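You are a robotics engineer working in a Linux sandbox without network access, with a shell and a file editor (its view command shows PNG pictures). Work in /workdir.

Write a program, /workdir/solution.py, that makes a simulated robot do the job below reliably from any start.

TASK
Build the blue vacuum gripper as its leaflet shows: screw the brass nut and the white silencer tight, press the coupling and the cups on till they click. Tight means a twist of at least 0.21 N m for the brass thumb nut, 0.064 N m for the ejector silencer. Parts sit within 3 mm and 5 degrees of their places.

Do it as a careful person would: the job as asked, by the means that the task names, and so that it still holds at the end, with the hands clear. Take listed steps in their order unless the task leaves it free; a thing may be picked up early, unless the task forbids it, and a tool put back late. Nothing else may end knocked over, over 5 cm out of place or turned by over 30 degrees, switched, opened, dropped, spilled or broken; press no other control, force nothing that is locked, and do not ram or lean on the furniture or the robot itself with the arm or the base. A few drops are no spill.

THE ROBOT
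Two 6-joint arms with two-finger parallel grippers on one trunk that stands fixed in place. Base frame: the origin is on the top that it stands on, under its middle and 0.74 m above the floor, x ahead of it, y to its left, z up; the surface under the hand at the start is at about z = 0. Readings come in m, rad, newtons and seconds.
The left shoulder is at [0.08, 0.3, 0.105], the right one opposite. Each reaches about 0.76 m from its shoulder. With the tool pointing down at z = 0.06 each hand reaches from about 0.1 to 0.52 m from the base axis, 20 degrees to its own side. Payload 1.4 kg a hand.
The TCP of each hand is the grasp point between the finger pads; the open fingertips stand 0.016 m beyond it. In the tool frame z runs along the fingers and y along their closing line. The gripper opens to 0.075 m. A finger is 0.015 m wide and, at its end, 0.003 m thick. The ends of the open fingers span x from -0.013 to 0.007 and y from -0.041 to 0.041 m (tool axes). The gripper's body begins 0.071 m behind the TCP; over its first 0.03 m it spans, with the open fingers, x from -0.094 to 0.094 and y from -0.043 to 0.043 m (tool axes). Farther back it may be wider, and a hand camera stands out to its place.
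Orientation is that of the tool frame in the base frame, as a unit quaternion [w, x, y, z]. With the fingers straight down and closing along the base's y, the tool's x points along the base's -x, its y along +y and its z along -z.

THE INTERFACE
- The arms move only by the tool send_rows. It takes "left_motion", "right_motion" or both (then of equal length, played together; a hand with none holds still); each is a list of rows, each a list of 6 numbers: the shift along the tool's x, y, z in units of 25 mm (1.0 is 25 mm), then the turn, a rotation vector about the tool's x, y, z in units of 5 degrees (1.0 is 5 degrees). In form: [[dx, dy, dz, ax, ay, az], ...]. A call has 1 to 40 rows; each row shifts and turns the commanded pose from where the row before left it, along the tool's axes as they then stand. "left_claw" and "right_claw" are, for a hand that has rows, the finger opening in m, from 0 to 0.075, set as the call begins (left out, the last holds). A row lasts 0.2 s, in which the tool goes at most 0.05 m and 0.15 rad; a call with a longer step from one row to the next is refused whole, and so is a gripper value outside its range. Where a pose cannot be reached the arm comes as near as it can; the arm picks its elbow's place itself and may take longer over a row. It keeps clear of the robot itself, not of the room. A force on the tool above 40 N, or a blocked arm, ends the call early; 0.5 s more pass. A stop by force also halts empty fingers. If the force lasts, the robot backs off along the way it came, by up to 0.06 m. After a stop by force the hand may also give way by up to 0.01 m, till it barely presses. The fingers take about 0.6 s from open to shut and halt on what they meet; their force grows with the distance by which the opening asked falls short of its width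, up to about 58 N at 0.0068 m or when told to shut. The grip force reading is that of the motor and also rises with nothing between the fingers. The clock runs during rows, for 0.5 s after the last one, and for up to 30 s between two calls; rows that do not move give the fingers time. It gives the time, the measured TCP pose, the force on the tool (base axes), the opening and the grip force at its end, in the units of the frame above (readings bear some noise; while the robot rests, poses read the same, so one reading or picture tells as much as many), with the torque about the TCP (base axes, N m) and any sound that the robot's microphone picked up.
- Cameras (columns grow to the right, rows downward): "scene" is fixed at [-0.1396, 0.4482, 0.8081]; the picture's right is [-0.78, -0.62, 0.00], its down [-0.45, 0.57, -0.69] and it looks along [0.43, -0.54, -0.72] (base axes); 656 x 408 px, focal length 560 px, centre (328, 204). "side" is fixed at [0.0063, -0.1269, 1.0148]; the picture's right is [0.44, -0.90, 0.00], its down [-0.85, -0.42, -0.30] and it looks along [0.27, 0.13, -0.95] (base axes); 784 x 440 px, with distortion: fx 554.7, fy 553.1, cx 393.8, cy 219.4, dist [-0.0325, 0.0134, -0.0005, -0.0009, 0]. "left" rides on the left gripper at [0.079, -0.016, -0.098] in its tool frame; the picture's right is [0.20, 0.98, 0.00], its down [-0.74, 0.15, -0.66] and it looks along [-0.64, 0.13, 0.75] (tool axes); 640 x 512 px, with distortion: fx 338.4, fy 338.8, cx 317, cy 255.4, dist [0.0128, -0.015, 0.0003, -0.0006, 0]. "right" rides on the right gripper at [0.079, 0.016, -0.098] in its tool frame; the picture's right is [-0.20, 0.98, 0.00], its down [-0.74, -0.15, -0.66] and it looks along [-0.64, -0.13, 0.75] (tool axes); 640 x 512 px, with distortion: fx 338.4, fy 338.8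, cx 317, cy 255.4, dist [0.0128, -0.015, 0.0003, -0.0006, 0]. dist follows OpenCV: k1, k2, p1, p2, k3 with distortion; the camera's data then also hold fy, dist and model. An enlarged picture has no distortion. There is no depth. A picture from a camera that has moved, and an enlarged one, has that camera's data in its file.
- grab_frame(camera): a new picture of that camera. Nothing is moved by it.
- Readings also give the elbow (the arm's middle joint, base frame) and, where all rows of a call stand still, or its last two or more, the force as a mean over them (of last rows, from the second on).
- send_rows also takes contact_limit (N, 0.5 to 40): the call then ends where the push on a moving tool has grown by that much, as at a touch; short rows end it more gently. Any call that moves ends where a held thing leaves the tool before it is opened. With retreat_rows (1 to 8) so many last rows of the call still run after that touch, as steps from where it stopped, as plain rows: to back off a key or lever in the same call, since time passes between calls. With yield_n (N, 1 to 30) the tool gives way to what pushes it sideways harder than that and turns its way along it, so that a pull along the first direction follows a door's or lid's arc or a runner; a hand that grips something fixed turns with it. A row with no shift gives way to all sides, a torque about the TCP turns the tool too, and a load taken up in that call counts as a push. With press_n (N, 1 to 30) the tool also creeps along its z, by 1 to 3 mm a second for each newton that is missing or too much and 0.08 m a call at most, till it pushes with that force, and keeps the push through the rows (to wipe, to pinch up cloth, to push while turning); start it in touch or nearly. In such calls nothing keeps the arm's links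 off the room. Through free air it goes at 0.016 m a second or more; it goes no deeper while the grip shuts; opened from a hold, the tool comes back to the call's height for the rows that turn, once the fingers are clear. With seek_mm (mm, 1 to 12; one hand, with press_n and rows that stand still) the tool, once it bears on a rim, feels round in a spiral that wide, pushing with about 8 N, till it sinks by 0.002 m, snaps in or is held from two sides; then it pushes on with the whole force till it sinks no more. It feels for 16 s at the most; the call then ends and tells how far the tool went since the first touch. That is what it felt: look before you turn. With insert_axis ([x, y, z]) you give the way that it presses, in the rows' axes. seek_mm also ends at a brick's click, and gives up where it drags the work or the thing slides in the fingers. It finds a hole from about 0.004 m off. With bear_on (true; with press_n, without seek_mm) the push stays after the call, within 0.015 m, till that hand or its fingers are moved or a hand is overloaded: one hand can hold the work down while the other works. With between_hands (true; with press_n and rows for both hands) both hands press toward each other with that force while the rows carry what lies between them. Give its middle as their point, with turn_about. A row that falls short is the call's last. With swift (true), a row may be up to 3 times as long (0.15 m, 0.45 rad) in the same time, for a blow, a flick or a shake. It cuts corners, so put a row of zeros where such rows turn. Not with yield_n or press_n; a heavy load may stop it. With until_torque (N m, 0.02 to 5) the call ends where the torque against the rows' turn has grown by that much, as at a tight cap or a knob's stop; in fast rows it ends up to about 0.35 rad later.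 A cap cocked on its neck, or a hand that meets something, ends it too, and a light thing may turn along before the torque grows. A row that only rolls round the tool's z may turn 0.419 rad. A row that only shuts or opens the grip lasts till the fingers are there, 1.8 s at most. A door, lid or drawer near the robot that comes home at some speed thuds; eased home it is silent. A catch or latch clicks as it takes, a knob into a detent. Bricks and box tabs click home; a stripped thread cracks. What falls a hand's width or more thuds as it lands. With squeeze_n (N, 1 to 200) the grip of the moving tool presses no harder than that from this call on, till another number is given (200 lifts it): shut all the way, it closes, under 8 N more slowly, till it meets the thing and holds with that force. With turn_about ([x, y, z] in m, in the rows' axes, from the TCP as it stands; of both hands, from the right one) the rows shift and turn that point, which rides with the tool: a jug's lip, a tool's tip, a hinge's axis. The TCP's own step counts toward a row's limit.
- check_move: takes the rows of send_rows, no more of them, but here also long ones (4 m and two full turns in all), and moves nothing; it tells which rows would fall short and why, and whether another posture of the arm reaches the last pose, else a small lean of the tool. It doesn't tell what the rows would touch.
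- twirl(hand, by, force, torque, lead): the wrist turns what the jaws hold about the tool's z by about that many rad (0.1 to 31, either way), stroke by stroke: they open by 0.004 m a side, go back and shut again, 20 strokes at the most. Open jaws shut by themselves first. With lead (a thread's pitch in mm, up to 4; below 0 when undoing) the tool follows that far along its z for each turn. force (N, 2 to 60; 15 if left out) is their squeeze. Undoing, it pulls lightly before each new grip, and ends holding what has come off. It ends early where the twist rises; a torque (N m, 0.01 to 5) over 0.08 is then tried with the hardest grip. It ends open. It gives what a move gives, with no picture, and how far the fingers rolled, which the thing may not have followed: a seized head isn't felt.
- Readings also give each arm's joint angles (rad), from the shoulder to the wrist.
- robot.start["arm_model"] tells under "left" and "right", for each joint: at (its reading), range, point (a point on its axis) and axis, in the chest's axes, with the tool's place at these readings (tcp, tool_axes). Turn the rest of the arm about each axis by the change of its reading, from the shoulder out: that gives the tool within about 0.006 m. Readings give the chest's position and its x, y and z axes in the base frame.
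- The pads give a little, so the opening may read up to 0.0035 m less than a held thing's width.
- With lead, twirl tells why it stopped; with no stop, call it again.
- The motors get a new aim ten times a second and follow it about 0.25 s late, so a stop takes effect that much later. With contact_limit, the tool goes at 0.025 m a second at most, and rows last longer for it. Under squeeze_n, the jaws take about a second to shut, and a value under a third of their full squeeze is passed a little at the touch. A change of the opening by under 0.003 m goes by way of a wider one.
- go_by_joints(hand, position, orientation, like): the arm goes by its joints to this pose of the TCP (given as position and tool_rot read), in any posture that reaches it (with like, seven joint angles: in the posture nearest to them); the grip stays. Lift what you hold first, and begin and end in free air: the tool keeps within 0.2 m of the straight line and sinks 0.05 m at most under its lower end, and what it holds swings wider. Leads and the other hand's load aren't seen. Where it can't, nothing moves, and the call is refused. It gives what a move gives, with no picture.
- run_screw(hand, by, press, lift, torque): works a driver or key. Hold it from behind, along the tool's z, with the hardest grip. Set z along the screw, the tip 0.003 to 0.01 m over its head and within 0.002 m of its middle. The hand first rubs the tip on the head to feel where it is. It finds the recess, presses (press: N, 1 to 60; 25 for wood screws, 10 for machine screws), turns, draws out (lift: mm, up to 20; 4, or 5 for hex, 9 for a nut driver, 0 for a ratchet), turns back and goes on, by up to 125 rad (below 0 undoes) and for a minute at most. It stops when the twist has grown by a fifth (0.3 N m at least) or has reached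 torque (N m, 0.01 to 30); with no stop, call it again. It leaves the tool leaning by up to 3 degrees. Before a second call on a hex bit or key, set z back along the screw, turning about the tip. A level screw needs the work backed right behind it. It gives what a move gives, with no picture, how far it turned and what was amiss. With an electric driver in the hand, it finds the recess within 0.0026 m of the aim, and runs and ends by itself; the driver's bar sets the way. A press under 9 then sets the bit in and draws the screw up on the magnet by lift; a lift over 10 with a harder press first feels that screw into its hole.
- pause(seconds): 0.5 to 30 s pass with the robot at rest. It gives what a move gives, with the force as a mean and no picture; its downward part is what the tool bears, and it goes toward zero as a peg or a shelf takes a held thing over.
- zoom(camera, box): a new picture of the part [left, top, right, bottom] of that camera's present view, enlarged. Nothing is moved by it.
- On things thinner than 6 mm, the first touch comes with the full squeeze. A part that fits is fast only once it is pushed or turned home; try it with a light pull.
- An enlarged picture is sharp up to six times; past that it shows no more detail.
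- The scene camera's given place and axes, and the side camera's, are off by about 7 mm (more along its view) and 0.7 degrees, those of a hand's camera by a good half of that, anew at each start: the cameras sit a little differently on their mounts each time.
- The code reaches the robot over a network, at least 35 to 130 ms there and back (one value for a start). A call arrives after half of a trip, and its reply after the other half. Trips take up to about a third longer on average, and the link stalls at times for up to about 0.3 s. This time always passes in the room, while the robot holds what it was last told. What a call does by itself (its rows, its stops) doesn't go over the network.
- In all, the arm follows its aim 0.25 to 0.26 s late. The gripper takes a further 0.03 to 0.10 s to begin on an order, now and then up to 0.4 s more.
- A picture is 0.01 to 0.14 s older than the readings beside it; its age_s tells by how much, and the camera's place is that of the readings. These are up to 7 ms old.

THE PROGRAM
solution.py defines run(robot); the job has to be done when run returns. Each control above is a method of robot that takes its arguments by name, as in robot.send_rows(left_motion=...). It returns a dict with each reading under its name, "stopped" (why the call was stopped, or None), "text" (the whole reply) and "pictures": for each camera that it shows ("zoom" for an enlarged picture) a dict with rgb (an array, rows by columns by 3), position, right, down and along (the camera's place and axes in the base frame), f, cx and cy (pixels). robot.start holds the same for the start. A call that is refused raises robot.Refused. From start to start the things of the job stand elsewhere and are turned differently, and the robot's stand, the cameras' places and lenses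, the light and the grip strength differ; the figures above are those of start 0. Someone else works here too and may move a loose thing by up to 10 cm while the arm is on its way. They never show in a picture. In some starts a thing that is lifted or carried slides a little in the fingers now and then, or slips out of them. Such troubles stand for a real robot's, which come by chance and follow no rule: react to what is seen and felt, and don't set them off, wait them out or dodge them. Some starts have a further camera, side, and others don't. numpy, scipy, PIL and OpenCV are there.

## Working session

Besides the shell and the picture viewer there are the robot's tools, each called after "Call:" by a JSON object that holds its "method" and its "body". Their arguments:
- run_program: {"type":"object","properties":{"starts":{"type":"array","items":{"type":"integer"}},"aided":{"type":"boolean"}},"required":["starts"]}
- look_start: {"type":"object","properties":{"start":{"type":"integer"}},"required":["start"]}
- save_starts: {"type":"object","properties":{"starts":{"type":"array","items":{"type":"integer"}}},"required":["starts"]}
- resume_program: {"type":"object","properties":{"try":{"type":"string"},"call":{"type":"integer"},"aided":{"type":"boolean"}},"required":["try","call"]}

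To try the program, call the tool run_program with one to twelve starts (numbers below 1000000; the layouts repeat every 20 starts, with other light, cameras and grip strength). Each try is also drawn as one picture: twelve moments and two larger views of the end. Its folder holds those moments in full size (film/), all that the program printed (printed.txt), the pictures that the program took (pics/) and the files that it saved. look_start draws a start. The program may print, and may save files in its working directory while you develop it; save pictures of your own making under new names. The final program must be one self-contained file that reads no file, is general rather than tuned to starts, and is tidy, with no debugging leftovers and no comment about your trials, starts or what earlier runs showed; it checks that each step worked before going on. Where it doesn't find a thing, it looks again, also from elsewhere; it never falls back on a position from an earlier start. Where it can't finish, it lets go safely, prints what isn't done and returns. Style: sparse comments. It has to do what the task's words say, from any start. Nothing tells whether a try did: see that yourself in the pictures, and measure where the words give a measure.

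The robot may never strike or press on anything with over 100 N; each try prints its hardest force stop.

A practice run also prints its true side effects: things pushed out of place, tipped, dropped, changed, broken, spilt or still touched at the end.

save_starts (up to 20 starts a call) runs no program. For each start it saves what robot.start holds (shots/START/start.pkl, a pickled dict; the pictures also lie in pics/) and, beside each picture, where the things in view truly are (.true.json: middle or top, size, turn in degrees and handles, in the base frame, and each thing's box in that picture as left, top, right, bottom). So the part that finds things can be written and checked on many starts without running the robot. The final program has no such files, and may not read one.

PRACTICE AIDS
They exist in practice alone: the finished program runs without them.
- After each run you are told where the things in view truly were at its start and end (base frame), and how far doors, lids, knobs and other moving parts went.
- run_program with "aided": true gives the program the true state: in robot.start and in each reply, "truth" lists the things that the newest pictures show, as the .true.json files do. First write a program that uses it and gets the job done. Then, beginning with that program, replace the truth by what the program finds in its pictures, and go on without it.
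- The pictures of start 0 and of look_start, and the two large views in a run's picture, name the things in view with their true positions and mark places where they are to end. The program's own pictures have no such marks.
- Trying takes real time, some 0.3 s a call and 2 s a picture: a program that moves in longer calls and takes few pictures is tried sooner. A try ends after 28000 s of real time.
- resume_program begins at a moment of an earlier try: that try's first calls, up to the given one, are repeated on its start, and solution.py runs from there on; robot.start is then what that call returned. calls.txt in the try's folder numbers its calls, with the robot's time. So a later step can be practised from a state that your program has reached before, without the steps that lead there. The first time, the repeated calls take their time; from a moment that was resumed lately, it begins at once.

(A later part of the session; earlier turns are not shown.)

```bash
cd /workdir; sed -n 1,340p dev/p5_job.py
```

```text
# ---------------------------------------------------------------- the parts

class Kind:
    """How a part is handled; lengths are given in mm, angles in degrees."""

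    def __init__(self, seats, grip, width, entry, caught, tilt=32, topple=20, clicks=False, twist=0.0, rough=1,
                 wobble=0.5):
        self.seats = frame(np.array(seats) * MM)  # where its foot ends up on the body
        self.grip, self.width = grip * MM, width * MM  # the height on it where the pads close, and its width there
        self.opening = min(self.width + 14 * MM, WIDEST)
        self.entry = entry * MM  # how far over its seat it first meets its mate
        self.caught = caught * MM  # lower than this, it has found its way in
        self.tilt = tilt * DEG  # how far the hand may lean at the seat
        self.topple = topple * DEG  # how far it may lean when let go on the mat
        self.clicks, self.twist = clicks, twist
        self.rough = rough * MM  # how closely its edges can be fitted
        self.wobble = wobble * DEG  # how far it may lean toward a pad
        self.hold = frame(PAD) @ spun(np.pi, SIDEWAYS) @ frame(-UP * self.grip)  # in an upright hand


PART = {
    'stem': Kind([(x, y, -12) for x, y in SOCKETS], 30, 12, 12, 8.5, tilt=70, topple=5),
    'plate': Kind([(0, 0, 5)], 8.5, 56, 30, 15, topple=0),
    'nut': Kind([(0, 0, 14)], 12, 29.4, 11, 10, tilt=4, twist=0.21, rough=2.5),
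    'silencer': Kind([(0, -PORT_Y, 3)], 19, 17.2, 8, 6.2, tilt=4, twist=0.064),
    'coupling': Kind([(0, PORT_Y, 3)], 13, 17, 10, 8.9, clicks=True),
    'cup': Kind([(x, y, 27) for x, y in SOCKETS], 19, 26, 8, 5, clicks=True, wobble=3),
}
HOVER = 7 * MM
LEAD = 1.25 * MM / (2 * np.pi)
TILTS = np.array([0, 10, 20, -10, 30, -20, 37, -30, -37, -43, 43]) * DEG
ASKEW = [(frame(), 0)] + [(pose, 3) for sign in (1, -1)
                          for pose in (frame([sign * 3.5 * MM, 0, 0]), spun(sign * 10 * DEG, AHEAD))]
PECKS = np.array([(0, 0), (0, 0), (1.2, 0), (-1.2, 0), (0, 1.2), (0, -1.2), (2.4, 0), (-2.4, 0)]) * MM


def endwise(hold):
    return abs(hold[1, 2]) > 0.85


def span(name, hold):
    """How wide a part is between the pads."""
    return SHAPES[name].height if endwise(hold) else PART[name].width


def centred(name, hold):
    """The pose in the hand that the closing pads leave a part in."""
    middle = SHAPES[name].centre if endwise(hold) else UP * PART[name].grip
    if name == 'plate':
        turn = swing(hold[:3, 0], SIDEWAYS * np.sign(hold[1, 0])) @ hold[:3, :3]
    else:
        axis, level = (SIDEWAYS * np.sign(hold[1, 2]), AHEAD) if endwise(hold) else (unit(hold[:3, 2] * [1, 0, 1]), SIDEWAYS)
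        turn = np.c_[cross(level, axis), level, axis]
    return frame(apply(hold, middle) * [1, 0, 1], turn) @ frame(-middle)


def backward(tools):
    """The way back along the fingers that rises by one unit."""
    return tools[..., :3, 2] / tools[..., 2:3, 2]


def on_mat(name, poses, place):
    """The poses shifted so that the part touches the mat with its middle over the place."""
    middle, low = apply(poses, SHAPES[name].centre), apply(poses, SHAPES[name].corners)[..., 2].min(-1)
    return shifted(poses, (place - middle) * [1, 1, 0] - np.multiply.outer(low, UP))


@dataclass
class Plan:
    cost: float
    arm: Arm
    grasp: np.ndarray
    rise: float
    opening: float
    hold: np.ndarray
    release: np.ndarray = None  # where the part is let go on the mat, if it can't go straight to a seat
    rest: np.ndarray = None  # and how it then lies


class Planner(Bench):
    """Chooses arms, grips and ways of setting parts down."""

    def __init__(self, robot):
        super().__init__(robot)
        self.setbacks = 0
        self.barred = []  # plans whose grip the arm could not get to
        self.dice = np.random.default_rng(0)

    def rate(self, arm, tools, rise, opening, but=None, way=UP, least=1.5 * MM):
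        """The cost of working at each tool pose, coming from that far above; setbacks shuffle the costs."""
        cost = np.full(len(tools), np.inf)
        q = arm.joints_for(shifted(tools[:, None], np.array([[0], [0.5], [1]]) * rise * way[..., None, :]), margin=0.04)
        ok = np.flatnonzero(reachable(q).all(1))
        if len(ok):
            gap = arm.gaps(q[ok], self.obstacles(arm, but), opening).min(1)
            spare = np.minimum(q[ok] - arm.limits[:, 0], arm.limits[:, 1] - q[ok]).min((1, 2))
            cost[ok] = np.where(gap > least, 12 * MM / gap.clip(MM, 14 * MM) + 0.15 * q[ok, 0, 5] ** 2
                                + 0.1 / spare.clip(0.04, 0.2), np.inf)
        return cost + (np.pi - lean(tools)) / (20 * DEG) + self.dice.uniform(0, self.setbacks, len(tools))

    def grips(self, thing, height, yaws, opening, extra=0.0):
        """For each tilt, arm and row of yaws, the best way of taking a part; the plain grips come first."""
        point = apply(thing.pose, UP * height)
        ground = max(apply(thing.pose, thing.shape.corners)[:, 2].min(), 0)
        for (askew, penalty), tilt in product(ASKEW, TILTS):
            tools = hand_pose(point, yaws, tilt) @ askew @ frame(-PAD)
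            tips, shut = (apply(tools[0, 0], np.vstack(both_fingers(finger_section(0), width)))[:, 2].min()
                          for width in (opening, 0))
            higher = max(ground + 1.5 * MM - tips, 0)
            if shut + higher > point[2] - 2 * MM:
                continue
            tools, rise = shifted(tools, UP * higher), thing.top + 10 * MM - tips - higher
            for arm in self.arms:
                flat = np.concatenate(tools)
                costs = self.rate(arm, flat, rise, opening, thing, backward(flat)).reshape(yaws.shape)
                costs += 3 * max(norm(point - arm.points[0]) - 0.3, 0) + penalty + extra
                for plan in self.barred:
                    if plan.arm is arm:
                        costs[norm(difference(tools, plan.grasp) * np.repeat([15, 1], 3)) < 0.3] = np.inf
                for cost, tool in zip(costs.min(1), tools[range(len(tools)), costs.argmin(1)]):
                    if np.isfinite(cost):
                        yield Plan(cost, arm, tool, rise, opening, centred(thing.name, inverse(tool) @ thing.pose))

    def grasps(self, thing):
        """The ways of taking a part. One that lies hemmed in is taken by its ends, or turned by the closing pads."""
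        kind, length = PART[thing.name], thing.shape.height
        if thing.name == 'plate':
            return self.grips(thing, kind.grip, heading(thing.pose) + np.array([[-90], [90]]) * DEG, kind.opening)
        if attitude(thing.pose) != 1:
            return self.grips(thing, kind.grip, np.arange(-180, 180, 15)[None] * DEG, kind.opening)
        along, plans = np.arctan2(*thing.pose[1::-1, 2]) + np.array([[0], [np.pi]]), []
        for height, slants, opening, extra in ((kind.grip, [0], kind.opening, 0),
                                               (kind.grip, [-20, -10, 10, 20], kind.opening + 7 * MM, 1),
                                               (length / 2, [85, 90, 95], length + 14 * MM, 2),
                                               (kind.grip, [-44, -36, -28, 28, 36, 44], kind.opening + 20 * MM, 5)):
            plans += self.grips(thing, height, along + np.array(slants) * DEG, opening, extra)
            if any(plan.cost < 8 for plan in plans):
                break
        return plans

    def free_seats(self, name):
        taken = [thing.pose for thing in self.fitted if thing.name == name]
        return [seat for seat in PART[name].seats if all(flat_distance(seat, pose) > 10 * MM for pose in taken)]

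    def stroke(self, arm, name, hold):
        """The cost and the spins of the longest free clockwise turn of a part on its thread."""
        kind, spins = PART[name], -np.arange(0, 720, 8) * DEG
        tools = self.body @ kind.seats[0] @ spun(spins[:45]) @ inverse(hold)
        cost = np.tile(self.rate(arm, tools, kind.entry + HOVER, kind.opening), 2)
        options = [(cost[k:k + count].mean() + 40 / count, spins[k:k + count])
                   for k in range(45) for count in range(9, 27, 2)]
        return min(options, key=lambda option: option[0])

    def placing(self, arm, name, hold, seats=None):
        """The cost of fitting a part that is held so, and its pose on the body for that."""
        kind = PART[name]
        if np.pi - lean(hold) > kind.tilt:
            return np.inf, None
        if kind.twist:
            cost, spins = self.stroke(arm, name, hold)
            return cost, kind.seats[0] @ spun(spins[0])
        spins = spun(np.arange(0, 360, 180 if name == 'plate' else 15) * DEG)
        seats = np.concatenate([seat @ spins for seat in seats or self.free_seats(name)])
        cost = self.rate(arm, self.body @ seats @ inverse(hold), kind.entry + HOVER, kind.width + 8 * MM)
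        return cost.min(), seats[cost.argmin()]

    def direct(self, thing):
        """The best plan that takes a part straight to a seat, or None."""
        best = None
        for plan in self.grasps(thing):
            if best is not None and best.cost < 3.5 + (np.pi - lean(plan.grasp)) / (10 * DEG):
                break
            plan.cost += self.placing(plan.arm, thing.name, plan.hold)[0]
            if plan.cost < (np.inf if best is None else best.cost):
                best = plan
        return best

    def spots(self, thing, near):
        """Free places on the mat for a part, well apart, the nearest first."""
        need, chosen = thing.shape.reach + 20 * MM, []
        free = self.room(self.places, [other for other in self.loose if other is not thing]) > need
        places = self.places[free]
        unsure = (norm(places[:, None] - self.places) < need) @ self.doubt.clip(0, 1)
        for place in places[np.argsort(norm(places - near) + 0.05 * unsure)]:
            if all(norm(place - other) > 0.055 for other in chosen):
                chosen.append(place)
        return chosen[:14]

    def landings(self, thing, plan, place, wanted):
        """The ways of setting a part down at a place in one of the wanted attitudes, the cheapest first."""
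        kind = PART[thing.name]
        leans = np.unique(lean(RESTS[thing.name]).round(3))
        rests, slack, yaws = grid(np.unique(np.r_[leans, -leans]), np.unique(np.linspace(-1, 1, 5) * kind.topple),
                                  np.arange(0, 360, 15) * DEG)
        release, rest = (on_mat(thing.name, spun(yaws) @ spun(a, SIDEWAYS), place) for a in (rests + slack, rests))
        tools = release @ inverse(plan.hold)
        ok = np.flatnonzero(np.isin(attitude(rest), wanted) & (lean(tools) > 125 * DEG))
        if not len(ok):
            return []
        cost = self.rate(plan.arm, tools[ok], 15 * MM, span(thing.name, plan.hold) + 9 * MM, thing)
        cost += np.abs(slack[ok]) / (5 * DEG)
        return [replace(plan, cost=plan.cost + cost[k], release=release[ok[k]], rest=rest[ok[k]])
                for k in np.argsort(cost) if np.isfinite(cost[k])]

    def relays(self, thing, wanted):
        """For each free spot, the ways of moving a part there, the cheapest first."""
        plans = list(self.grasps(thing))
        if wanted == attitude(thing.pose):
            plans = sorted(plans, key=lambda plan: plan.cost)[:3]
        for place in self.spots(thing, self.body[:3, 3] - [0.11, 0, 0]) if plans else []:
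            yield sorted((way for plan in plans for way in self.landings(thing, plan, place, wanted)),
                         key=lambda way: way.cost)

    def righting(self, thing):
        """A plan that brings a fallen part a quarter turn nearer to upright, or None."""
        if attitude(thing.pose):
            return next((ways[0] for ways in self.relays(thing, attitude(thing.pose) - 1) if ways), None)

    def shifting(self, thing):
        """A plan that moves a part to where more can be done with it, or None."""
        index, tries = self.loose.index(thing), 0
        try:
            for ways in self.relays(thing, attitude(thing.pose)):
                for way in ways[:24:4] if attitude(thing.pose) == 1 else ways[:1]:
                    moved = self.loose[index] = thing.at(way.rest)
                    if self.direct(moved) or self.righting(moved):
                        return way
                    self.loose[index], tries = thing, tries + 1
                if tries > 16:
                    return None
        finally:
            self.loose[index] = thing

    def choose(self, name):
        """The next part of that kind to take, and the plan for it."""
        things = [thing for thing in self.loose if thing.name == name]
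        things.sort(key=lambda thing: (attitude(thing.pose), flat_distance(thing.pose, self.body)))
        for method in (self.direct, self.righting, self.shifting):
            for thing in things:
                plan = method(thing)
                if plan is not None:
                    note('PLAN', name, method.__name__, thing.middle, plan.arm.side, round(plan.cost, 1), 'tilt', round(180 - lean(plan.grasp) / DEG), None if plan.rest is None else plan.rest[:3, 3])  #D
                    return thing, plan
        for thing in things:
            self.loose.remove(thing)
            self.suspect(thing.middle, 0.04)
        raise Trouble(f'no hand can take the {name}')


# ---------------------------------------------------------------- the job

class Job(Planner):

    # -- taking a part

    def refine(self, arm, thing):
        """Fits a resting part in an enlarged picture; false if it isn't there."""
        view = arm.look(thing.middle, 2 * thing.shape.reach + 0.025)
        others = arm.fingers() + [other for other in self.fixtures() + self.loose if other is not thing]
        round_, rough = thing.name != 'plate' and attitude(thing.pose) != 1, PART[thing.name].rough
        spread = (5 * MM, 5 * MM, 2 * MM, 0.7 * DEG, 0.7 * DEG, 1e-4 if round_ else 8 * DEG)
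        centre, fits = frame(thing.shape.centre), []
        for turn in (0, np.pi) if thing.name != 'plate' else (0,):
            guess = thing.at(thing.pose @ centre @ spun(turn, SIDEWAYS) @ inverse(centre))
            fit = fit_pose([view], [guess], others, 7 * MM, spread, max(rough, (1.5 if round_ else 3) * MM))
            fits.append(fit_pose([view], [thing.at(fit.pose)], others, 0, spread, rough))
        fit = fits[-1] if fits[-1].support > fits[0].support + 0.1 else fits[0]
        show(view, 'part', [thing.at(fit.pose)], others, f'{fit.support:.2f}')  #D
        note('part', thing.name, [round(f.support, 2) for f in fits], fit.count, fit.pose[:3, 3], difference(fit.pose, thing.pose) * 1e3)  #D
        if fit.support > 0.5:
            thing.pose, thing.score = fit.pose, 4.0
        return fit.support > 0.5

    def pick(self, thing, plan):
        arm, before = plan.arm, thing.pose
        self.barred.append(plan)
        self.travel(arm, arm.joints_for(shifted(plan.grasp, backward(plan.grasp) * plan.rise)), plan.opening)
        self.barred.pop()
        found = self.refine(arm, thing)
        thing.score = 4.0 * found
        self.observe(arm)
        if not found and not (thing in self.loose and thing.score and self.refine(arm, thing)):
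            self.loose = [other for other in self.loose if other is not thing]
            self.suspect(thing.middle, 0.1)
            raise Trouble(f'the {thing.name} is not where it was seen')
        grasp, way = thing.pose @ inverse(before) @ plan.grasp, backward(plan.grasp)
        if norm(difference(grasp, plan.grasp)[3:]) > 15 * DEG or not np.isfinite(
                self.rate(arm, grasp[None], plan.rise, plan.opening, thing, way, least=0)[0]):
            raise Trouble(f'the {thing.name} needs another grip')
        self.barred.append(plan)
        arm.settle(shifted(grasp, way * plan.rise), 3 * MM, 1)
        arm.move(shifted(grasp, way * 2 * MM))
        arm.settle(grasp, 1.5 * MM)
        self.barred.pop()
        note('in tool', difference(inverse(arm.tool()) @ thing.pose, inverse(grasp) @ thing.pose) * 1e3)  #D
        arm.shut(28)
        arm.held = thing.at(centred(thing.name, inverse(arm.tool()) @ thing.pose))
        self.loose = [other for other in self.loose if other is not thing]
        if not self.holds(arm):
            arm.open(plan.opening)
            self.suspect(thing.middle, 0.06)
            arm.lift(plan.rise, way)
            raise Trouble(f'the fingers missed the {thing.name}')
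        arm.lift(0.02, way)
        self.see_held(arm, arm.look(apply(arm.tool(), arm.held.middle), 2 * thing.shape.reach + 0.02))

    def holds(self, arm):
        return arm.held is not None and -8 * MM < arm.width - span(arm.held.name, arm.held.pose) < 2.5 * MM

    def see_held(self, arm, view):
        """Fits the held part in a picture, in the tool frame; it may have slid or turned between the pads."""
        if not self.holds(arm):
            raise Trouble(f'the {arm.held.name} slipped out')
        world, view.pose = view.pose, inverse(arm.tool()) @ view.pose
        kind, fingers = PART[arm.held.name], arm.fingers(frame())
        rough = max(kind.rough, 1.2 * MM)
        spread = (1.5 * MM, 0.15 * MM + kind.wobble * kind.grip, 1.5 * MM, kind.wobble, 3 * DEG, kind.wobble)
        fits = [fit_pose([view], [arm.held], fingers, 0, spread, rough)]
        if fits[0].support < 0.55:
            step = 0.8 * MM * view.scale(arm.held.middle)
            signal = cv2.GaussianBlur(view.signal, (0, 0), 0.6 * step)
            slides = zip(*grid(np.arange(-4, 5, 2) * MM, np.arange(-4, 11, 2) * MM, np.arange(-24, 25, 8) * DEG))
            guesses = [arm.held.at(frame(PAD + [x, 0, z]) @ spun(turn, SIDEWAYS) @ frame(-PAD) @ arm.held.pose)
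                       for x, z, turn in slides]
            for guess in sorted(guesses, key=lambda guess: -edge_worth(view, signal, guess, fingers, step))[:4]:
                guess = guess.at(fit_pose([view], [guess], fingers, 0, spread, 2.5 * MM).pose)
                fits.append(fit_pose([view], [guess], fingers, 0, spread, rough))
        fit = max(fits, key=lambda fit: fit.support + 0.1 * (fit is fits[0]))
        show(view, 'held', [arm.held.at(fit.pose)], fingers, f'{fit.support:.2f}')  #D
        note('held', arm.held.name, [round(f.support, 2) for f in fits], fit.count, fit.pose[:3, 3], difference(fit.pose, arm.held.pose) * 1e3, 'axis', fit.pose[:2, 2] * 1e3)  #D
        view.pose = world
        if fit.support > 0.4:
            arm.held = arm.held.at(fit.pose)

    # -- setting a part down

    def release(self, arm, rise=0.03):
        arm.ease([arm.tool()] * 4, (1.5, 0.5), touching=True)
```

```bash
cd /workdir; sed -n 340,660p dev/p5_job.py
```

```text
        arm.ease([arm.tool()] * 4, (1.5, 0.5), touching=True)
        arm.open(max(arm.width, span(arm.held.name, arm.held.pose)) + 10 * MM)
        arm.lift(rise)

    def set_down(self, arm, plan):
        self.travel(arm, arm.joints_for(shifted(plan.release @ inverse(arm.held.pose), UP * 15 * MM)))
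        self.see_held(arm, arm.look(apply(arm.tool(), arm.held.middle), 2 * arm.held.shape.reach + 0.02))
        thing, goal = arm.held.at(plan.rest), plan.release @ inverse(arm.held.pose)
        arm.ease(steps(arm.tool(), goal, 7) + [goal] * 4, (1.8, 0.6), np.linspace(0, 1.5, 11), touching=True)
        thing.pose, thing.score = shifted(thing.pose, self.miss(arm, goal) * [1, 1, 0]), 0.5
        self.loose.append(thing)
        self.release(arm, thing.top + 5 * MM)

    def put_away(self, arm):
        """Sets the held part down at the nearest free spot, upright if possible."""
        plan = Plan(0, arm, None, 0, 0, arm.held.pose)
        for wanted in (0, (1, 2)):
            for place in self.spots(arm.held, arm.tool()[:3, 3]):
                ways = self.landings(arm.held, plan, place, wanted)
                if ways:
                    return self.set_down(arm, ways[0])
        raise Trouble(f'there is no place for the {arm.held.name}')

    def let_go(self, arm):
        """The last resort: lowers the held part onto whatever is under it."""
        if arm.held:
            q = arm.joints_for(shifted(arm.tool(), np.outer(np.arange(0, -0.3, -3 * MM), UP)), arm.q, margin=0.003)
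            gaps = arm.gaps(np.nan_to_num(q), self.obstacles(arm), arm.width, arm.held)
            count = np.argmin(np.r_[reachable(q) & (gaps > min(gaps[0], 3 * MM) - MM), False])
            arm.follow(q[max(count - 1, 0) % 3:max(count, 1):3], touching=True)
            self.release(arm)

    # -- fitting a part

    def miss(self, arm, goal):
        """Where the held part's foot is, from where that tool pose would put it."""
        return apply(arm.tool() - goal, arm.held.pose[:3, 3])

    def sight_seat(self, arm, seat):
        """Looks at the held part and the body together; gives the tool pose that seats the part."""
        name = arm.held.name
        view = arm.look() if name == 'plate' else arm.look(apply(self.body @ seat, UP * PART[name].entry), 0.115)
        self.see_held(arm, view)
        target = self.body @ seat
        if self.sight_body(arm, view, [arm.held.at(arm.tool() @ arm.held.pose)]) is not None:
            arm.calibrate(self.body)
            seen = arm.camera() @ arm.sightings[-1][1] @ seat
            note('seen-nominal', (seen - target)[:3, 3])  #D
            target = shifted(target, (seen - target)[:3, 3] / 2)
        note('align', name, difference(arm.tool() @ arm.held.pose, target) * 1e3)  #D
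        return target @ inverse(arm.held.pose)

    def engage(self, arm, goal, pecks):
        """Sets the held part down lightly, here and there around its mate, until it sinks in."""
        kind = PART[arm.held.name]
        level, ahead = kind.entry, unit(cross(goal[:3, 1], UP))
        for a, b in pecks:
            offset = a * ahead + b * cross(UP, ahead)
            for _ in range(4):
                over, under = (shifted(goal, offset + UP * z) for z in (level + 3 * MM, max(level - 9 * MM, 0)))
                arm.ease(steps(arm.tool(), over, 2) + [over] * 2 + steps(over, under, 6) + [under] * 2, (2.0, 0.9),
                         touching=True)
                miss = self.miss(arm, goal)
                note('peck', arm.held.name, offset, 'miss', miss, 'F', arm.force * 1.0, arm.heard)  #D
                if miss[2] < kind.caught and norm(miss[:2]) < 2.5 * MM:
                    return True
                if miss[2] > level - 4 * MM:
                    break
                level = miss[2]
            arm.correct(0.6 * (miss - offset) * [1, 1, 0])
        return False

    def press(self, arm, goal):
        """Pushes the part that has found its way in, harder and harder, until it is home."""
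        kind = PART[arm.held.name]
        count = int(max(self.miss(arm, goal)[2], 0) / (3 * MM)) + 1
        path = steps(arm.tool(), goal, count) + [goal] * 3
        for force in (6, 11, 15, 19, 24, 29) if kind.clicks else (3, 6, 9):
            arm.ease(path, (1.6, 0.7), np.linspace(force - 3, force, len(path)), touching=True)
            path, miss = [goal] * 4, self.miss(arm, goal)
            note('press', force, miss, 'F', arm.force * 1.0, arm.heard)  #D
            if miss[2] < 2 * MM and (not kind.clicks or 'snap' in arm.heard or 'click' in arm.heard):
                return True
            if norm(miss[:2]) > 3 * MM or force > 10 and miss[2] > kind.caught - 1.8 * MM:
                return False
        return False

    def seat_of(self, thing):
        return frame([*thing.pose[:2, 3], PART[thing.name].seats[0, 2, 3]], thing.pose[:3, :3])

    def height(self):
        return self.started.pose[2, 3] - self.seat_of(self.started)[2, 3]

    def set_height(self, height):
        self.started.pose = shifted(self.seat_of(self.started), UP * max(height, 0))

    def inspect(self, arm):
        """Looks how high the started part stands over its seat; gives how sure that is."""
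        thing, kind = self.started, PART[self.started.name]
        view = arm.look(apply(self.body, thing.middle), 0.16 if thing.name == 'plate' else 0.11)
        seen = self.sight_body(arm, view, placed([thing], self.body))
        if seen is not None:
            arm.calibrate(self.body)
        spread, fits = (0.6 * MM, 0.6 * MM, 5 * MM, 1.5 * DEG, 1.5 * DEG, DEG), []
        for body in (self.body,) if seen is None else (seen, self.body):
            others = arm.fingers() + placed(BODY[:1] + self.fitted, body)
            for rise in np.array([0, 2, -2, 4.5]) * MM:
                guess = thing.at(body @ shifted(thing.pose, UP * rise))
                fit = fit_pose([view], [guess], others, 0, spread, max(kind.rough, 1.5 * MM))
                fits.append((fit.support + 0.1 * (rise == 0), fit, (inverse(body @ self.seat_of(thing)) @ fit.pose)[2, 3]))
            if fits[0][1].support > 0.65:
                break
        _, fit, height = max(fits, key=lambda result: result[0])
        show(view, 'fitted', [thing.at(fit.pose)], others, f'{fit.support:.2f}')  #D
        note('INSPECT', thing.name, np.array([f[1].support for f in fits]), fit.count, 'height', height * 1e3, 'was', self.height() * 1e3)  #D
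        if fit.support < 0.45:
            return fit_pose([view], placed([thing], self.body), others, 4 * MM, (2 * MM, DEG), kind.rough).support - 0.1
        self.set_height(height)
        return fit.support

    def verify(self, arm):
        """Makes sure that the started part is still on its mate."""
        thing, support = self.started, self.inspect(arm)
        if support < 0.45:
            arm.lift(0.012, opening=WIDEST, wait=2)
            support = max(support, self.inspect(arm))
        if support < 0.3:
            self.started = None
            self.suspect(self.body[:3, 3], 0.15)
            raise Trouble(f'the {thing.name} did not stay in its place')
        if self.height() > PART[thing.name].caught + 1.5 * MM:
            self.abandon(f'the {thing.name} has not gone in')

    def abandon(self, reason):
        """Counts the started part as loose again."""
        self.loose += placed([self.started], self.body)
        self.started = None
        raise Trouble(reason)

    def accept(self):
        if self.height() > 2.5 * MM:
            raise Trouble(f'the {self.started.name} is not home')
        self.set_height(0)
        self.fitted.append(self.started)
        self.started, self.setbacks, self.barred = None, 0, []

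    def fit(self, arm):
        name, kind = arm.held.name, PART[arm.held.name]
        cost, seat = self.placing(arm, name, arm.held.pose)
        if not np.isfinite(cost):
            raise Trouble(f'the {name} cannot be fitted as it is held')
        over = shifted(self.body @ seat @ inverse(arm.held.pose), UP * (kind.entry + HOVER))
        self.travel(arm, arm.joints_for(over))
        goal, arm.heard = self.sight_seat(arm, seat), ''
        for pecks in (PECKS[:4], PECKS, PECKS[::-1]):
            over = shifted(goal, UP * (kind.entry + 4 * MM))
            arm.ease(steps(arm.tool(), over, 4) + [over] * 5)
            goal = self.sight_seat(arm, seat)
            if self.engage(arm, goal, pecks) and (kind.twist or self.press(arm, goal)):
                self.started = arm.held.at(shifted(seat, UP * max(self.miss(arm, goal)[2], 0)))
                return self.finish(arm)
        arm.lift(kind.entry + HOVER)
        raise Trouble(f'the {name} would not go into its place')

    def finish(self, arm):
        if PART[self.started.name].twist:
            self.screw(arm)
            arm.lift(0.03)
        else:
            self.release(arm)
        self.verify(arm)
        self.accept()

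    def resume(self):
        """Takes hold of the started part anew and brings it home."""
        thing, kind = self.started, PART[self.started.name]
        options = [(*self.placing(arm, thing.name, kind.hold, [self.seat_of(thing)]), arm) for arm in self.arms]
        cost, seat, arm = min(options, key=lambda option: option[0])
        if not np.isfinite(cost):
            raise Trouble(f'no hand can get at the {thing.name}')
        thing.pose, goal = shifted(seat, UP * self.height()), self.body @ seat @ inverse(kind.hold)
        self.travel(arm, arm.joints_for(shifted(goal, UP * (kind.entry + HOVER))), kind.opening)
        self.verify(arm)
        arm.move(shifted(goal, UP * self.height()), opening=kind.opening)
        arm.settle(shifted(goal, UP * self.height()), 1.5 * MM)
        arm.held = thing.at(kind.hold)
        if not kind.twist:
            arm.shut(28)
            if not self.holds(arm) or not self.press(arm, goal):
                raise Trouble(f'the {thing.name} would not go home')
        self.finish(arm)

    # -- screwing

    def turn(self, arm, hold, spins, pitch=0.0, **options):
        """Turns the hand about the started part, sinking with it by that much for each rad."""
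        heights = np.maximum(self.height() + (spins - spins[0]) * pitch, 0)
        seats = self.seat_of(self.started) @ frame(np.outer(heights, UP)) @ spun(spins)
        self.set_height(heights[-1])
        arm.follow(arm.path(self.body @ seats[1:] @ inverse(hold), near=False), wait=1, **options)

    def wind(self, arm, spins, push, need):
        """Makes one stroke, in short steps near the seat; true once the twist has twice been what is needed."""
        done, firm, least = 0, 0, 4
        while done < len(spins) - 1 and firm < 2:
            count = max(int((self.height() - 1.5 * MM) / LEAD / -spins[1]), least)
            self.turn(arm, arm.held.pose, spins[done:done + count + 1], LEAD, push=push, touching=True)
            done, firm = done + count, firm + (arm.twist() > need)
            least = 1 if arm.twist() > need else 2 if arm.twist() > 0.4 * need + 0.03 else 4
            note('wind', done, 'h', self.height() * 1e3, 'twist', arm.twist(), 'of', need, 'M', arm.moment * 1e3, 'F', arm.force * 10, 'e', (arm.aim - arm.motor) * 1e3, 'w', arm.width * 1e3, arm.reply[arm.side + '_finger_force'], arm.heard)  #D
            if not self.holds(arm):
                return False
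        return firm == 2

    def screw(self, arm):
        """Screws the started part down, with a grip that slips at a twist well over the one it needs."""
        name, kind = self.started.name, PART[self.started.name]
        spins = -np.arange(25) * 8 * DEG
        tools = self.body @ self.seat_of(self.started) @ spun(spins) @ inverse(arm.held.pose)
        free = np.isfinite(self.rate(arm, tools, kind.entry, kind.opening))
        spins = spins[:max(np.argmin(np.r_[free, False]) - 1, 0) // 2 * 2 + 1]
        if len(spins) < 7:
            raise Trouble(f'there is no room to turn the {name}')
        note('span', spins[-1] / DEG, 'height', self.height() * 1e3)  #D
        squeeze, margin, start = 7.5 * kind.twist / kind.width, 1.6, self.height()
        for stroke in range(int(1.5 * kind.entry / LEAD / -spins[-1])):
            arm.shut(squeeze)
            if not self.holds(arm):
                raise Trouble(f'the fingers missed the {name}')
            seated, tight = self.height() < 0.1 * MM, False
            try:
                tight = self.wind(arm, spins, 2.0 * (self.height() > start - 1.5 * MM), margin * kind.twist + 0.02)
            except Trouble as trouble:
                note('SLIP', trouble)  #D
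                if 'left the tool' not in str(trouble):
                    raise
            arm.open(kind.opening)
            if tight:
                return
            if seated:
                squeeze, margin = min(1.2 * squeeze, 2 * 7.5 * kind.twist / kind.width), max(margin - 0.1, 1.15)
            here = np.argmin(norm(difference(tools[:len(spins)], arm.tool())[:, 3:]))
            self.turn(arm, kind.hold, np.r_[spins[here], spins[:here:2][::-1], 0], swift=True)
            if stroke % 2 == 0 or self.height() < 1.5 * MM:
                self.inspect(arm)
            if -spins[-1] * stroke * LEAD > 2.5 * MM and self.height() > max(start - 1 * MM, 3 * MM):
                self.abandon(f'the thread of the {name} does not take')
            arm.held = self.started.at(kind.hold)
        raise Trouble(f'the {name} would not come tight')

    # -- the whole

    def missing(self, name):
        return len(self.free_seats(name)) - sum(thing.name == name for thing in self.loose)

    def advance(self, name):
        """Fits one part of that kind, or moves it to where it can be fitted from."""
        mark(self, name)  #D
        if self.started:
            return self.resume()
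        if not self.survey(lambda: self.missing(name) <= 0, 0.3) and self.missing(name) == len(self.free_seats(name)):
            self.doubt[:], self.setbacks = 1, self.setbacks + 1
            raise Trouble(f'the {name} was not found')
        thing, plan = self.choose(name)
        self.pick(thing, plan)
        if plan.release is None:
            self.fit(plan.arm)
        else:
            self.set_down(plan.arm, plan)

    def recover(self):
        """Leaves both hands empty."""
        for arm in self.arms:
            if self.started and arm.held:
                self.release(arm)
            elif self.holds(arm):
                self.put_away(arm)
            elif arm.held is not None:
                self.suspect(arm.tool()[:3, 3] * [1, 1, 0], 0.1)
                arm.open(PART[arm.held.name].opening)

    def complete(self, name):
        reason = 'it was moved about in vain'
        for _ in range(10 + 4 * len(PART[name].seats)):
            try:
                self.recover()
                self.advance(name)
            except Trouble as trouble:
                note('TROUBLE', trouble)  #D
                reason, self.setbacks = trouble, self.setbacks + 0.5
            if not self.free_seats(name):
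                return
            if self.setbacks > 4:
                break
        raise Trouble(reason)

    def build(self):
        self.start()
        self.survey(lambda: all(self.missing(name) <= 0 for name in PART), 2.0)
        for name in PART:
            self.complete(name)

    def leave(self):
        last = [partial(step, arm) for step in (self.let_go, self.park) for arm in self.arms]
        for step in [self.recover] * 2 + last:
            try:
                step()
            except Trouble as trouble:
                print(f'While clearing up: {trouble}.')


def run(robot):
    job = Job(robot)
    try:
        job.build()
    except Trouble as trouble:
        print(f'Stopped: {trouble}.')
    job.leave()
    left = [f'{len(job.free_seats(name))} x {name}' for name in PART if job.free_seats(name)]
    print('Not fitted: ' + ', '.join(left) + '.' if left else 'The gripper is built.')
```

```bash
cd /workdir; cat dev/p4_cell.py
```

```text
# ---------------------------------------------------------------- the bench

class Leaflet:
    """The card behind the body. It counts as standing at every place that the mat has not been seen at."""
    FOOTS, RIGHTS = grid(np.arange(148, 205, 4), np.arange(-343, -87, 5))
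    WIDTH = 420

    def __init__(self):
        marks = [(7, y, -44) for y in np.linspace(10, self.WIDTH - 10, 20)]
        marks += [(x, y, -44) for x in (15, 50, 90) for step in (7, 15, 25) for y in (step, self.WIDTH - step)]
        self.marks = (np.array(marks) + np.c_[self.FOOTS, self.RIGHTS, 0 * self.FOOTS][:, None]) * MM
        self.against = np.zeros(len(self.marks))

    def thing(self):
        likely = self.against < self.against.min() + 3
        rights = self.RIGHTS[likely]
        return leaflet(self.FOOTS[likely].min() - 5, rights.min() - 5, rights.max() + self.WIDTH + 5)

    def observe(self, view, body, mat):
        points = apply(body, self.marks)
        self.against += (view.lookup(mat, points) & (norm(points - view.eye) < 0.42)).sum(1)


class Bench:
    """What is known of the bench, and the ways of the arms over it."""

    def __init__(self, robot):
        self.arms = [Arm(robot, side) for side in ('right', 'left')]
        self.body = None
        self.fitted = []  # parts on the body, in its frame
        self.started = None  # a part that is on its mate, but not yet known to be home
        self.loose = []
        self.leaflet = Leaflet()
        self.places = self.doubt = None  # places on the mat, and how much each still needs a look
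        self.outlooks, self.visited = {}, []

    def assembly(self):
        return placed(BODY + STAND + self.fitted + ([self.started] if self.started else []), self.body)

    def fixtures(self):
        if self.body is None:
            return [POLE, BACK]
        return [POLE, BACK] + self.assembly() + placed(NEIGHBOURS + [self.leaflet.thing()], self.body)

    def other(self, arm):
        return self.arms[arm is self.arms[0]]

    def obstacles(self, arm, but=None):
        """What is in this arm's way while the other one is parked."""
        other = self.other(arm)
        return self.fixtures() + [thing for thing in self.loose if thing is not but] + other.bulk(self.parking(other))

    # -- moving about

    def parking(self, arm):
        return np.array([-0.2 if self.body is None else -0.9, -0.41, 1.86, 1.44, np.pi / 2, 0])

    def raised(self, arm, q):
        """Joint angles over q, with the hand leaning outward as far as the wrist needs it."""
        tool = arm.tool(q)
        outward = cross(unit((tool[:3, 3] - arm.points[0]) * [1, 1, 0]), UP)
        rise, tilt = grid([0.02, 0.045, 0.075, 0.11], np.array([0, 5, 10, 16, 24, 34]) * DEG)
        options = arm.joints_for(nudged(tool, np.c_[np.outer(rise, UP), np.outer(tilt, outward)]), q)
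        return [row[reachable(row)][0] for row in options.reshape(4, -1, 6) if reachable(row).any()]

    def route(self, arm, goal, opening):
        """Corners of a short free way to the goal, if possible higher than any loose part can stand."""
        things = self.fixtures() + self.loose + self.other(arm).bulk()
        ends = np.array([arm.q, goal])
        room, places = arm.gaps(ends, things, opening, arm.held), arm.tool(ends)[:, :3, 3]
        slack, known = room - 0.2 * np.abs(room) - 1 * MM, {}

        def free(a, b, margin):
            key = a.tobytes() + b.tobytes()
            if key not in known:
                path = arm.sweep(a, b, 0.012)
                far = norm(arm.tool(path)[:, None, :3, 3] - places)
                known[key] = arm.gaps(path, things, opening, arm.held), (slack + 0.2 * far).min(1)
            gaps, need = known[key]
            return (gaps > np.minimum(need, margin)).all()

        def length(way):
            corners = arm.tool(np.array(way))[:, :3, 3]
            return len(way) + norm(np.diff(corners, axis=0)).sum() + 0.3 * (corners[1:-1, 2] < 0.07).sum()

        starts, goals = ([q] + self.raised(arm, q) for q in ends)
        folded = [np.r_[q[0], self.parking(arm)[1:5], q[5]] for q in ends]
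        ways = [[ends[0], a, b, goal] for a in starts for b in goals]
        ways += [[ends[0], a, *middle, b, goal] for a in starts for b in goals
                 for middle in (folded[:1], folded[1:], [np.mean(folded, axis=0)], folded)]
        ways.sort(key=length)
        for margin in np.array([12, 7, 3]) * MM:
            for way in ways:
                legs = [(a, b) for a, b in zip(way, way[1:]) if (a != b).any()]
                if all(free(a, b, margin) for a, b in sorted(legs, key=lambda leg: norm(leg[0] - leg[1]))):
                    return [b for _, b in legs]
        raise Trouble(f'no free way for the {arm.side} arm')

    def go(self, arm, goal, opening=None):
        if not reachable(goal):
            raise Trouble(f'the {arm.side} arm cannot reach the place')
        way = self.route(arm, goal, max(arm.width, opening or 0))
        note('travel', arm.side, len(way), arm.tool(goal)[:3, 3], level=1)  #D
        for corner in way:
            arm.follow(arm.sweep(arm.q, corner, 0.025 if arm.held else 0.036), opening, wait=1)

    def park(self, arm):
        if np.abs(self.parking(arm) - arm.q).max() > 0.1:
            self.go(arm, self.parking(arm))

    def travel(self, arm, goal, opening=None):
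        self.park(self.other(arm))
        self.go(arm, goal, opening)

    # -- finding the body

    def sight_body(self, arm, view, others, wide=False):
        """Fits the body in a hand camera's picture and adds that to the arm's sightings."""
        things = placed(BODY, self.body)
        others = others + arm.fingers() + placed(self.fitted, self.body)
        fit = fit_pose([view], things, others, 5 * MM, (5 * MM, 1.5 * DEG), 2.5 * MM)
        if wide and fit.support < 0.75:
            fit = max(fit, search_pose(view, things, others), key=lambda fit: fit.support)
        fit = fit_pose([view], placed(BODY, fit.pose), others, 0, (5 * MM, 2 * DEG), 1 * MM)
        show(view, 'body', placed(BODY, fit.pose), others, f'{fit.support:.2f} {fit.count}')  #D
        note('body', arm.side, round(fit.support, 2), fit.count, difference(fit.pose, self.body) * 1e3)  #D
        least = 60 if wide else 20 if fit.support > 0.8 else 40
        if fit.support < 0.55 or fit.count < least or not wide and lean(fit.pose) > 1.4 * DEG:
            return None
        spread = 2 * np.linalg.inv(fit.information + np.eye(6)) + np.diag([0.4 * MM] * 3 + [2e-3] * 3) ** 2
        arm.sightings.append((view.q, inverse(view.pose) @ fit.pose, np.linalg.cholesky(np.linalg.inv(spread)).T))
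        return fit.pose

    def guess_body(self, view):
        """The pose of the biggest blue top that is about as long as the body."""
        _, labels = cv2.connectedComponents(view.colours()['blue'].astype(np.uint8))
        best, pose = 0, None
        for k in np.flatnonzero(np.bincount(labels.ravel())[1:] > 500) + 1:
            points = view.on_level(np.argwhere(labels == k)[:, ::-1], BODY_TOP - 3 * MM)[:, :2]
            middle, size, angle = cv2.minAreaRect(points.astype(np.float32))
            if 0.16 < max(size) < 0.27 and 0.05 < min(size) < 0.13 and len(points) > best:
                yaw = (angle + 90 * (size[0] > size[1]) + 90) % 180 - 90
                best, pose = len(points), frame([*middle, BODY_TOP]) @ spun(yaw * DEG)
        return pose

    def find_body(self):
        arm = self.arms[0]
        for reach, bearing, yaw, tilt in ((0.17, 30, 40, 15), (0.17, 55, 65, 15), (0.2, 10, 15, 15), (0.24, 40, 40, 25),
                                          (0.2, 55, 40, 5), (0.2, 20, 60, 5), (0.28, 55, 70, 25)):
            place = arm.points[0] * [1, 1, 0] + rot(UP * bearing * DEG) @ [reach, 0, 0.17]
            self.go(arm, arm.joints_for(hand_pose(place, yaw * DEG, tilt * DEG)))
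            view = arm.look()
            show(view, 'find')  #D
            arm.seated = arm.seated or arm.find_seat()
            self.body = self.guess_body(view)
            if self.body is not None:
                seen = self.sight_body(arm, arm.look(self.body[:3, 3], 0.22), [], wide=True)
                if seen is not None:
                    self.body = arm.calibrate(frame([*seen[:2, 3], BODY_TOP]), free=True)
                    return
            self.body = None
        raise Trouble('the blue body was not found')

    def calibrate(self, arm):
        """Views the body from three postures that differ as much as they can."""
        q, cameras = self.viewpoints(arm)
        marks = apply(self.body, BODY[0].shape.corners[:4])
        worth = []
        for arm.lens.pose in cameras:
            pixels = arm.lens.pixel(marks)
            shown = arm.lens.shows(pixels, 25) & (pixels[:, 1] < 235) & (arm.lens.depth(marks) > 0.05)
            way = arm.lens.eye - self.body[:3, 3]
            worth.append(shown.mean() ** 2 * unit(way)[2] / max(norm(way), 0.2))
        worth = np.array(worth)
        for _ in range(8):
            if len(arm.sightings) >= 3 and arm.seated:
                break
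            novelty = np.min([norm(q - seen[0]) for seen in arm.sightings] + [np.ones(len(q))], axis=0)
            best = np.argmax(worth * novelty)
            worth[norm(q - q[best]) < 0.2] = 0
            try:
                self.travel(arm, q[best])
            except Trouble:
                continue
            arm.seated = arm.seated or arm.find_seat()
            if self.sight_body(arm, arm.look(self.body[:3, 3], 0.2), [], wide=True) is not None:
                first = arm is self.arms[0]
                self.body = arm.calibrate(frame([*self.body[:2, 3], BODY_TOP]) if first else self.body, free=first)
                self.observe(arm)
        note('calibrated', arm.side, arm.errors * 1e3, difference(self.body, frame()) * 1e3)  #D
        if len(arm.sightings) < 2 or not arm.seated:
            raise Trouble(f'the {arm.side} hand could not be calibrated on the body')

    # -- finding the parts

    def viewpoints(self, arm):
        """Free postures high over the mat, and where the camera is in each."""
        if arm not in self.outlooks:
            reach, bearing, yaw, tilt, height = grid([0.16, 0.24, 0.32, 0.4], np.arange(-45, 106, 15) * arm.inward,
                                                     np.arange(-90, 91, 30), [0, 0.3], [0.145, 0.2])
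            places = arm.points[0] * [1, 1, 0] + (rot(np.outer(bearing * DEG, UP))[..., 0].T * reach).T
            q = arm.joints_for(hand_pose(places + np.outer(height, UP), (bearing + yaw) * DEG, tilt), margin=0.06)
            q = q[reachable(q)]
            self.outlooks[arm] = q[arm.gaps(q, self.obstacles(arm), WIDEST) > 25 * MM]
        return self.outlooks[arm], arm.camera(self.outlooks[arm])

    def room(self, points, things):
        """How far each place on the mat is from the fixtures and those things."""
        things = things + self.fixtures() + [arm.foot()[0] for arm in self.arms]
        return clearance(points[:, None] + np.outer([0, 0.02], UP), np.zeros(1), things, -1, 0.1)

    def lay_out_mat(self):
        x, y = grid(np.arange(-0.36, 0.25, 0.02), np.arange(TAPES[0] - 0.01, TAPES[1] + 0.02, 0.02))
        points = apply(self.body, np.c_[x, y, np.full(len(x), 0.012 - BODY_TOP)])
        far = x > 0.14
        keep = ((self.room(points, []) > 0) | far) & (points[:, 0] > -0.02)
        self.places, self.doubt = points[keep], np.where(far, 0.3, 1)[keep]

    def masks(self, arm, view, colours):
        """Which pixels nothing known stands in front of, and which of them show the mat."""
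        own = arm.bulk()[:-1] + ([arm.held.at(arm.tool() @ arm.held.pose)] if arm.held else [])
        free = ~view.cover(own + self.other(arm).bulk() + [POLE] + self.assembly(), 5)
        self.leaflet.observe(view, self.body, colours['mat'] & free)
        points = view.on_level(np.moveaxis(np.indices(view.size[::-1])[::-1], 0, -1), 0)
        ahead, across, _ = np.moveaxis(apply(inverse(self.body), points), -1, 0)
        ground = free & ~view.cover(self.fixtures(), 5) & (norm(points - view.eye) < 0.6) & (points[..., 0] > -0.06)
        ground &= (across > TAPES[0] - 0.08) & (across < TAPES[1] + 0.08) & (ahead < 0.32)
        for tape in TAPES:
            near = colours['brass'] & ground & (np.abs(across - tape) < 0.02)
            if near.any() and np.ptp(points[near][:, 0]) > 0.07:
                colours['brass'] &= np.abs(across - np.median(across[near])) > 7.5 * MM
        return free, ground

    def observe(self, arm):
        """Updates the loose parts from a whole picture."""
        view = arm.look()
        colours = view.colours()
        free, ground = self.masks(arm, view, colours)
        others = arm.fingers() + self.assembly()

        def confirmed(thing, support=0.65, count=30):
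            """Whether the thing's edges are where they should be; a flat thing is moved onto them."""
            flat = thing.name in FLAT
            spread = (5 * MM, 5 * MM, 1 * MM, 0.3 * DEG, 0.3 * DEG, 8 * DEG if flat or attitude(thing.pose) == 1 else 1e-4)
            fit = fit_pose([view], [thing], others, (8 if flat else 4) * MM, spread, (5 if flat else 1.5) * MM)
            if flat and fit.support > 0.65 and fit.count > 55:
                thing.pose = fit.pose
            return fit.support > support and fit.count > count

        for old in self.loose:
            if old.name in FLAT and view.lookup(free, old.middle) and confirmed(old):
                free &= ~view.cover([old], 4)
        found = [thing for thing in spot(view, colours, free, ground)
                 if norm(thing.middle - view.eye) < 0.5 and (not attitude(thing.pose) or confirmed(thing, 0.25, 36))]
        for old in list(self.loose):
            twin = next((new for new in found if norm(new.middle - old.middle) < 22 * MM), None)
            if twin is None:
                inner = (apply(old.pose, old.shape.corners) + 3 * old.middle) / 4
                if view.lookup(colours['mat'] & free, inner).mean() > 0.7 and not confirmed(old):
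                    self.loose.remove(old)
            elif twin.name == old.name:
                if twin.score > old.score * (0.6 if norm(twin.middle - old.middle) > 12 * MM else 1):
                    old.pose, old.score = twin.pose, twin.score
                found.remove(twin)
            elif twin.score > old.score and not confirmed(old):
                self.loose.remove(old)
            else:
                found.remove(twin)
        for thing in found:
            flats = [old for old in self.loose if old.name in FLAT]
            if self.room(np.array([[*thing.middle[:2], 0.008]]), flats)[0] > 2 * MM:
                thing.score *= 1.3 if confirmed(thing) else 1
                self.loose.append(thing)
        self.doubt[view.lookup(ground, self.places, 8) & view.lookup(free, self.places + 0.02 * UP, 8)
                   & (norm(self.places - view.eye) < 0.45)] = 0
        show(view, 'observe', self.loose, free=ground)  #D
        note('observe', arm.side, round(self.doubt.sum()), [f'{t.name[:3]}{lean(t.pose) / DEG:.0f}' for t in self.loose])  #D

    def in_view(self, arm):
        """The places on the mat that the arm's lens should show past the fingers and the body."""
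        pixels, way = arm.lens.pixel(self.places), arm.lens.eye - self.places
        beside = (pixels[:, 1] < 185) | (pixels[:, 1] < 330) & (np.abs(pixels[:, 0] - 320 + 45 * arm.inward) > 210)
        over = apply(inverse(self.body), self.places + way * 0.025 / way[:, 2:])
        return arm.lens.shows(pixels, 25) & beside & (norm(way) < 0.42) & (BODY[0].shape.gap(over) > 0.012)

    def survey(self, enough, least):
        """Looks over the doubtful places until enough() holds or no view is worth that much."""
        for _ in range(16):
            if enough():
                break
            options = []
            for arm in self.arms:
                for q, arm.lens.pose in zip(*self.viewpoints(arm)):
                    shown = self.in_view(arm)
                    again = sum(arm is other and norm(q - seen) < 0.4 for other, seen in self.visited)
                    options.append((self.doubt @ shown / (1 + 0.1 * norm(q - arm.q) + 2 * again), arm, q, shown))
            worth, arm, q, shown = max(options, key=lambda option: option[0])
            if worth < least:
                break
            self.visited.append((arm, q))
            try:
                self.travel(arm, q, WIDEST)
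            except Trouble:
                continue
            self.doubt[shown] *= 0.3
            self.observe(arm)
        return enough()

    def suspect(self, point, reach):
        """Calls for new looks around a point."""
        self.doubt = np.maximum(self.doubt, 3 / (1 + (norm(self.places - point) / reach) ** 4))

    def start(self):
        for arm in self.arms:
            arm.move(hand_pose(arm.tool()[:3, 3] * [0.65, 1, 0] + 0.14 * UP, 0.0), step=0.036, opening=WIDEST)
            self.park(arm)
        self.find_body()
        self.lay_out_mat()
        for arm in self.arms:
            self.calibrate(arm)
```

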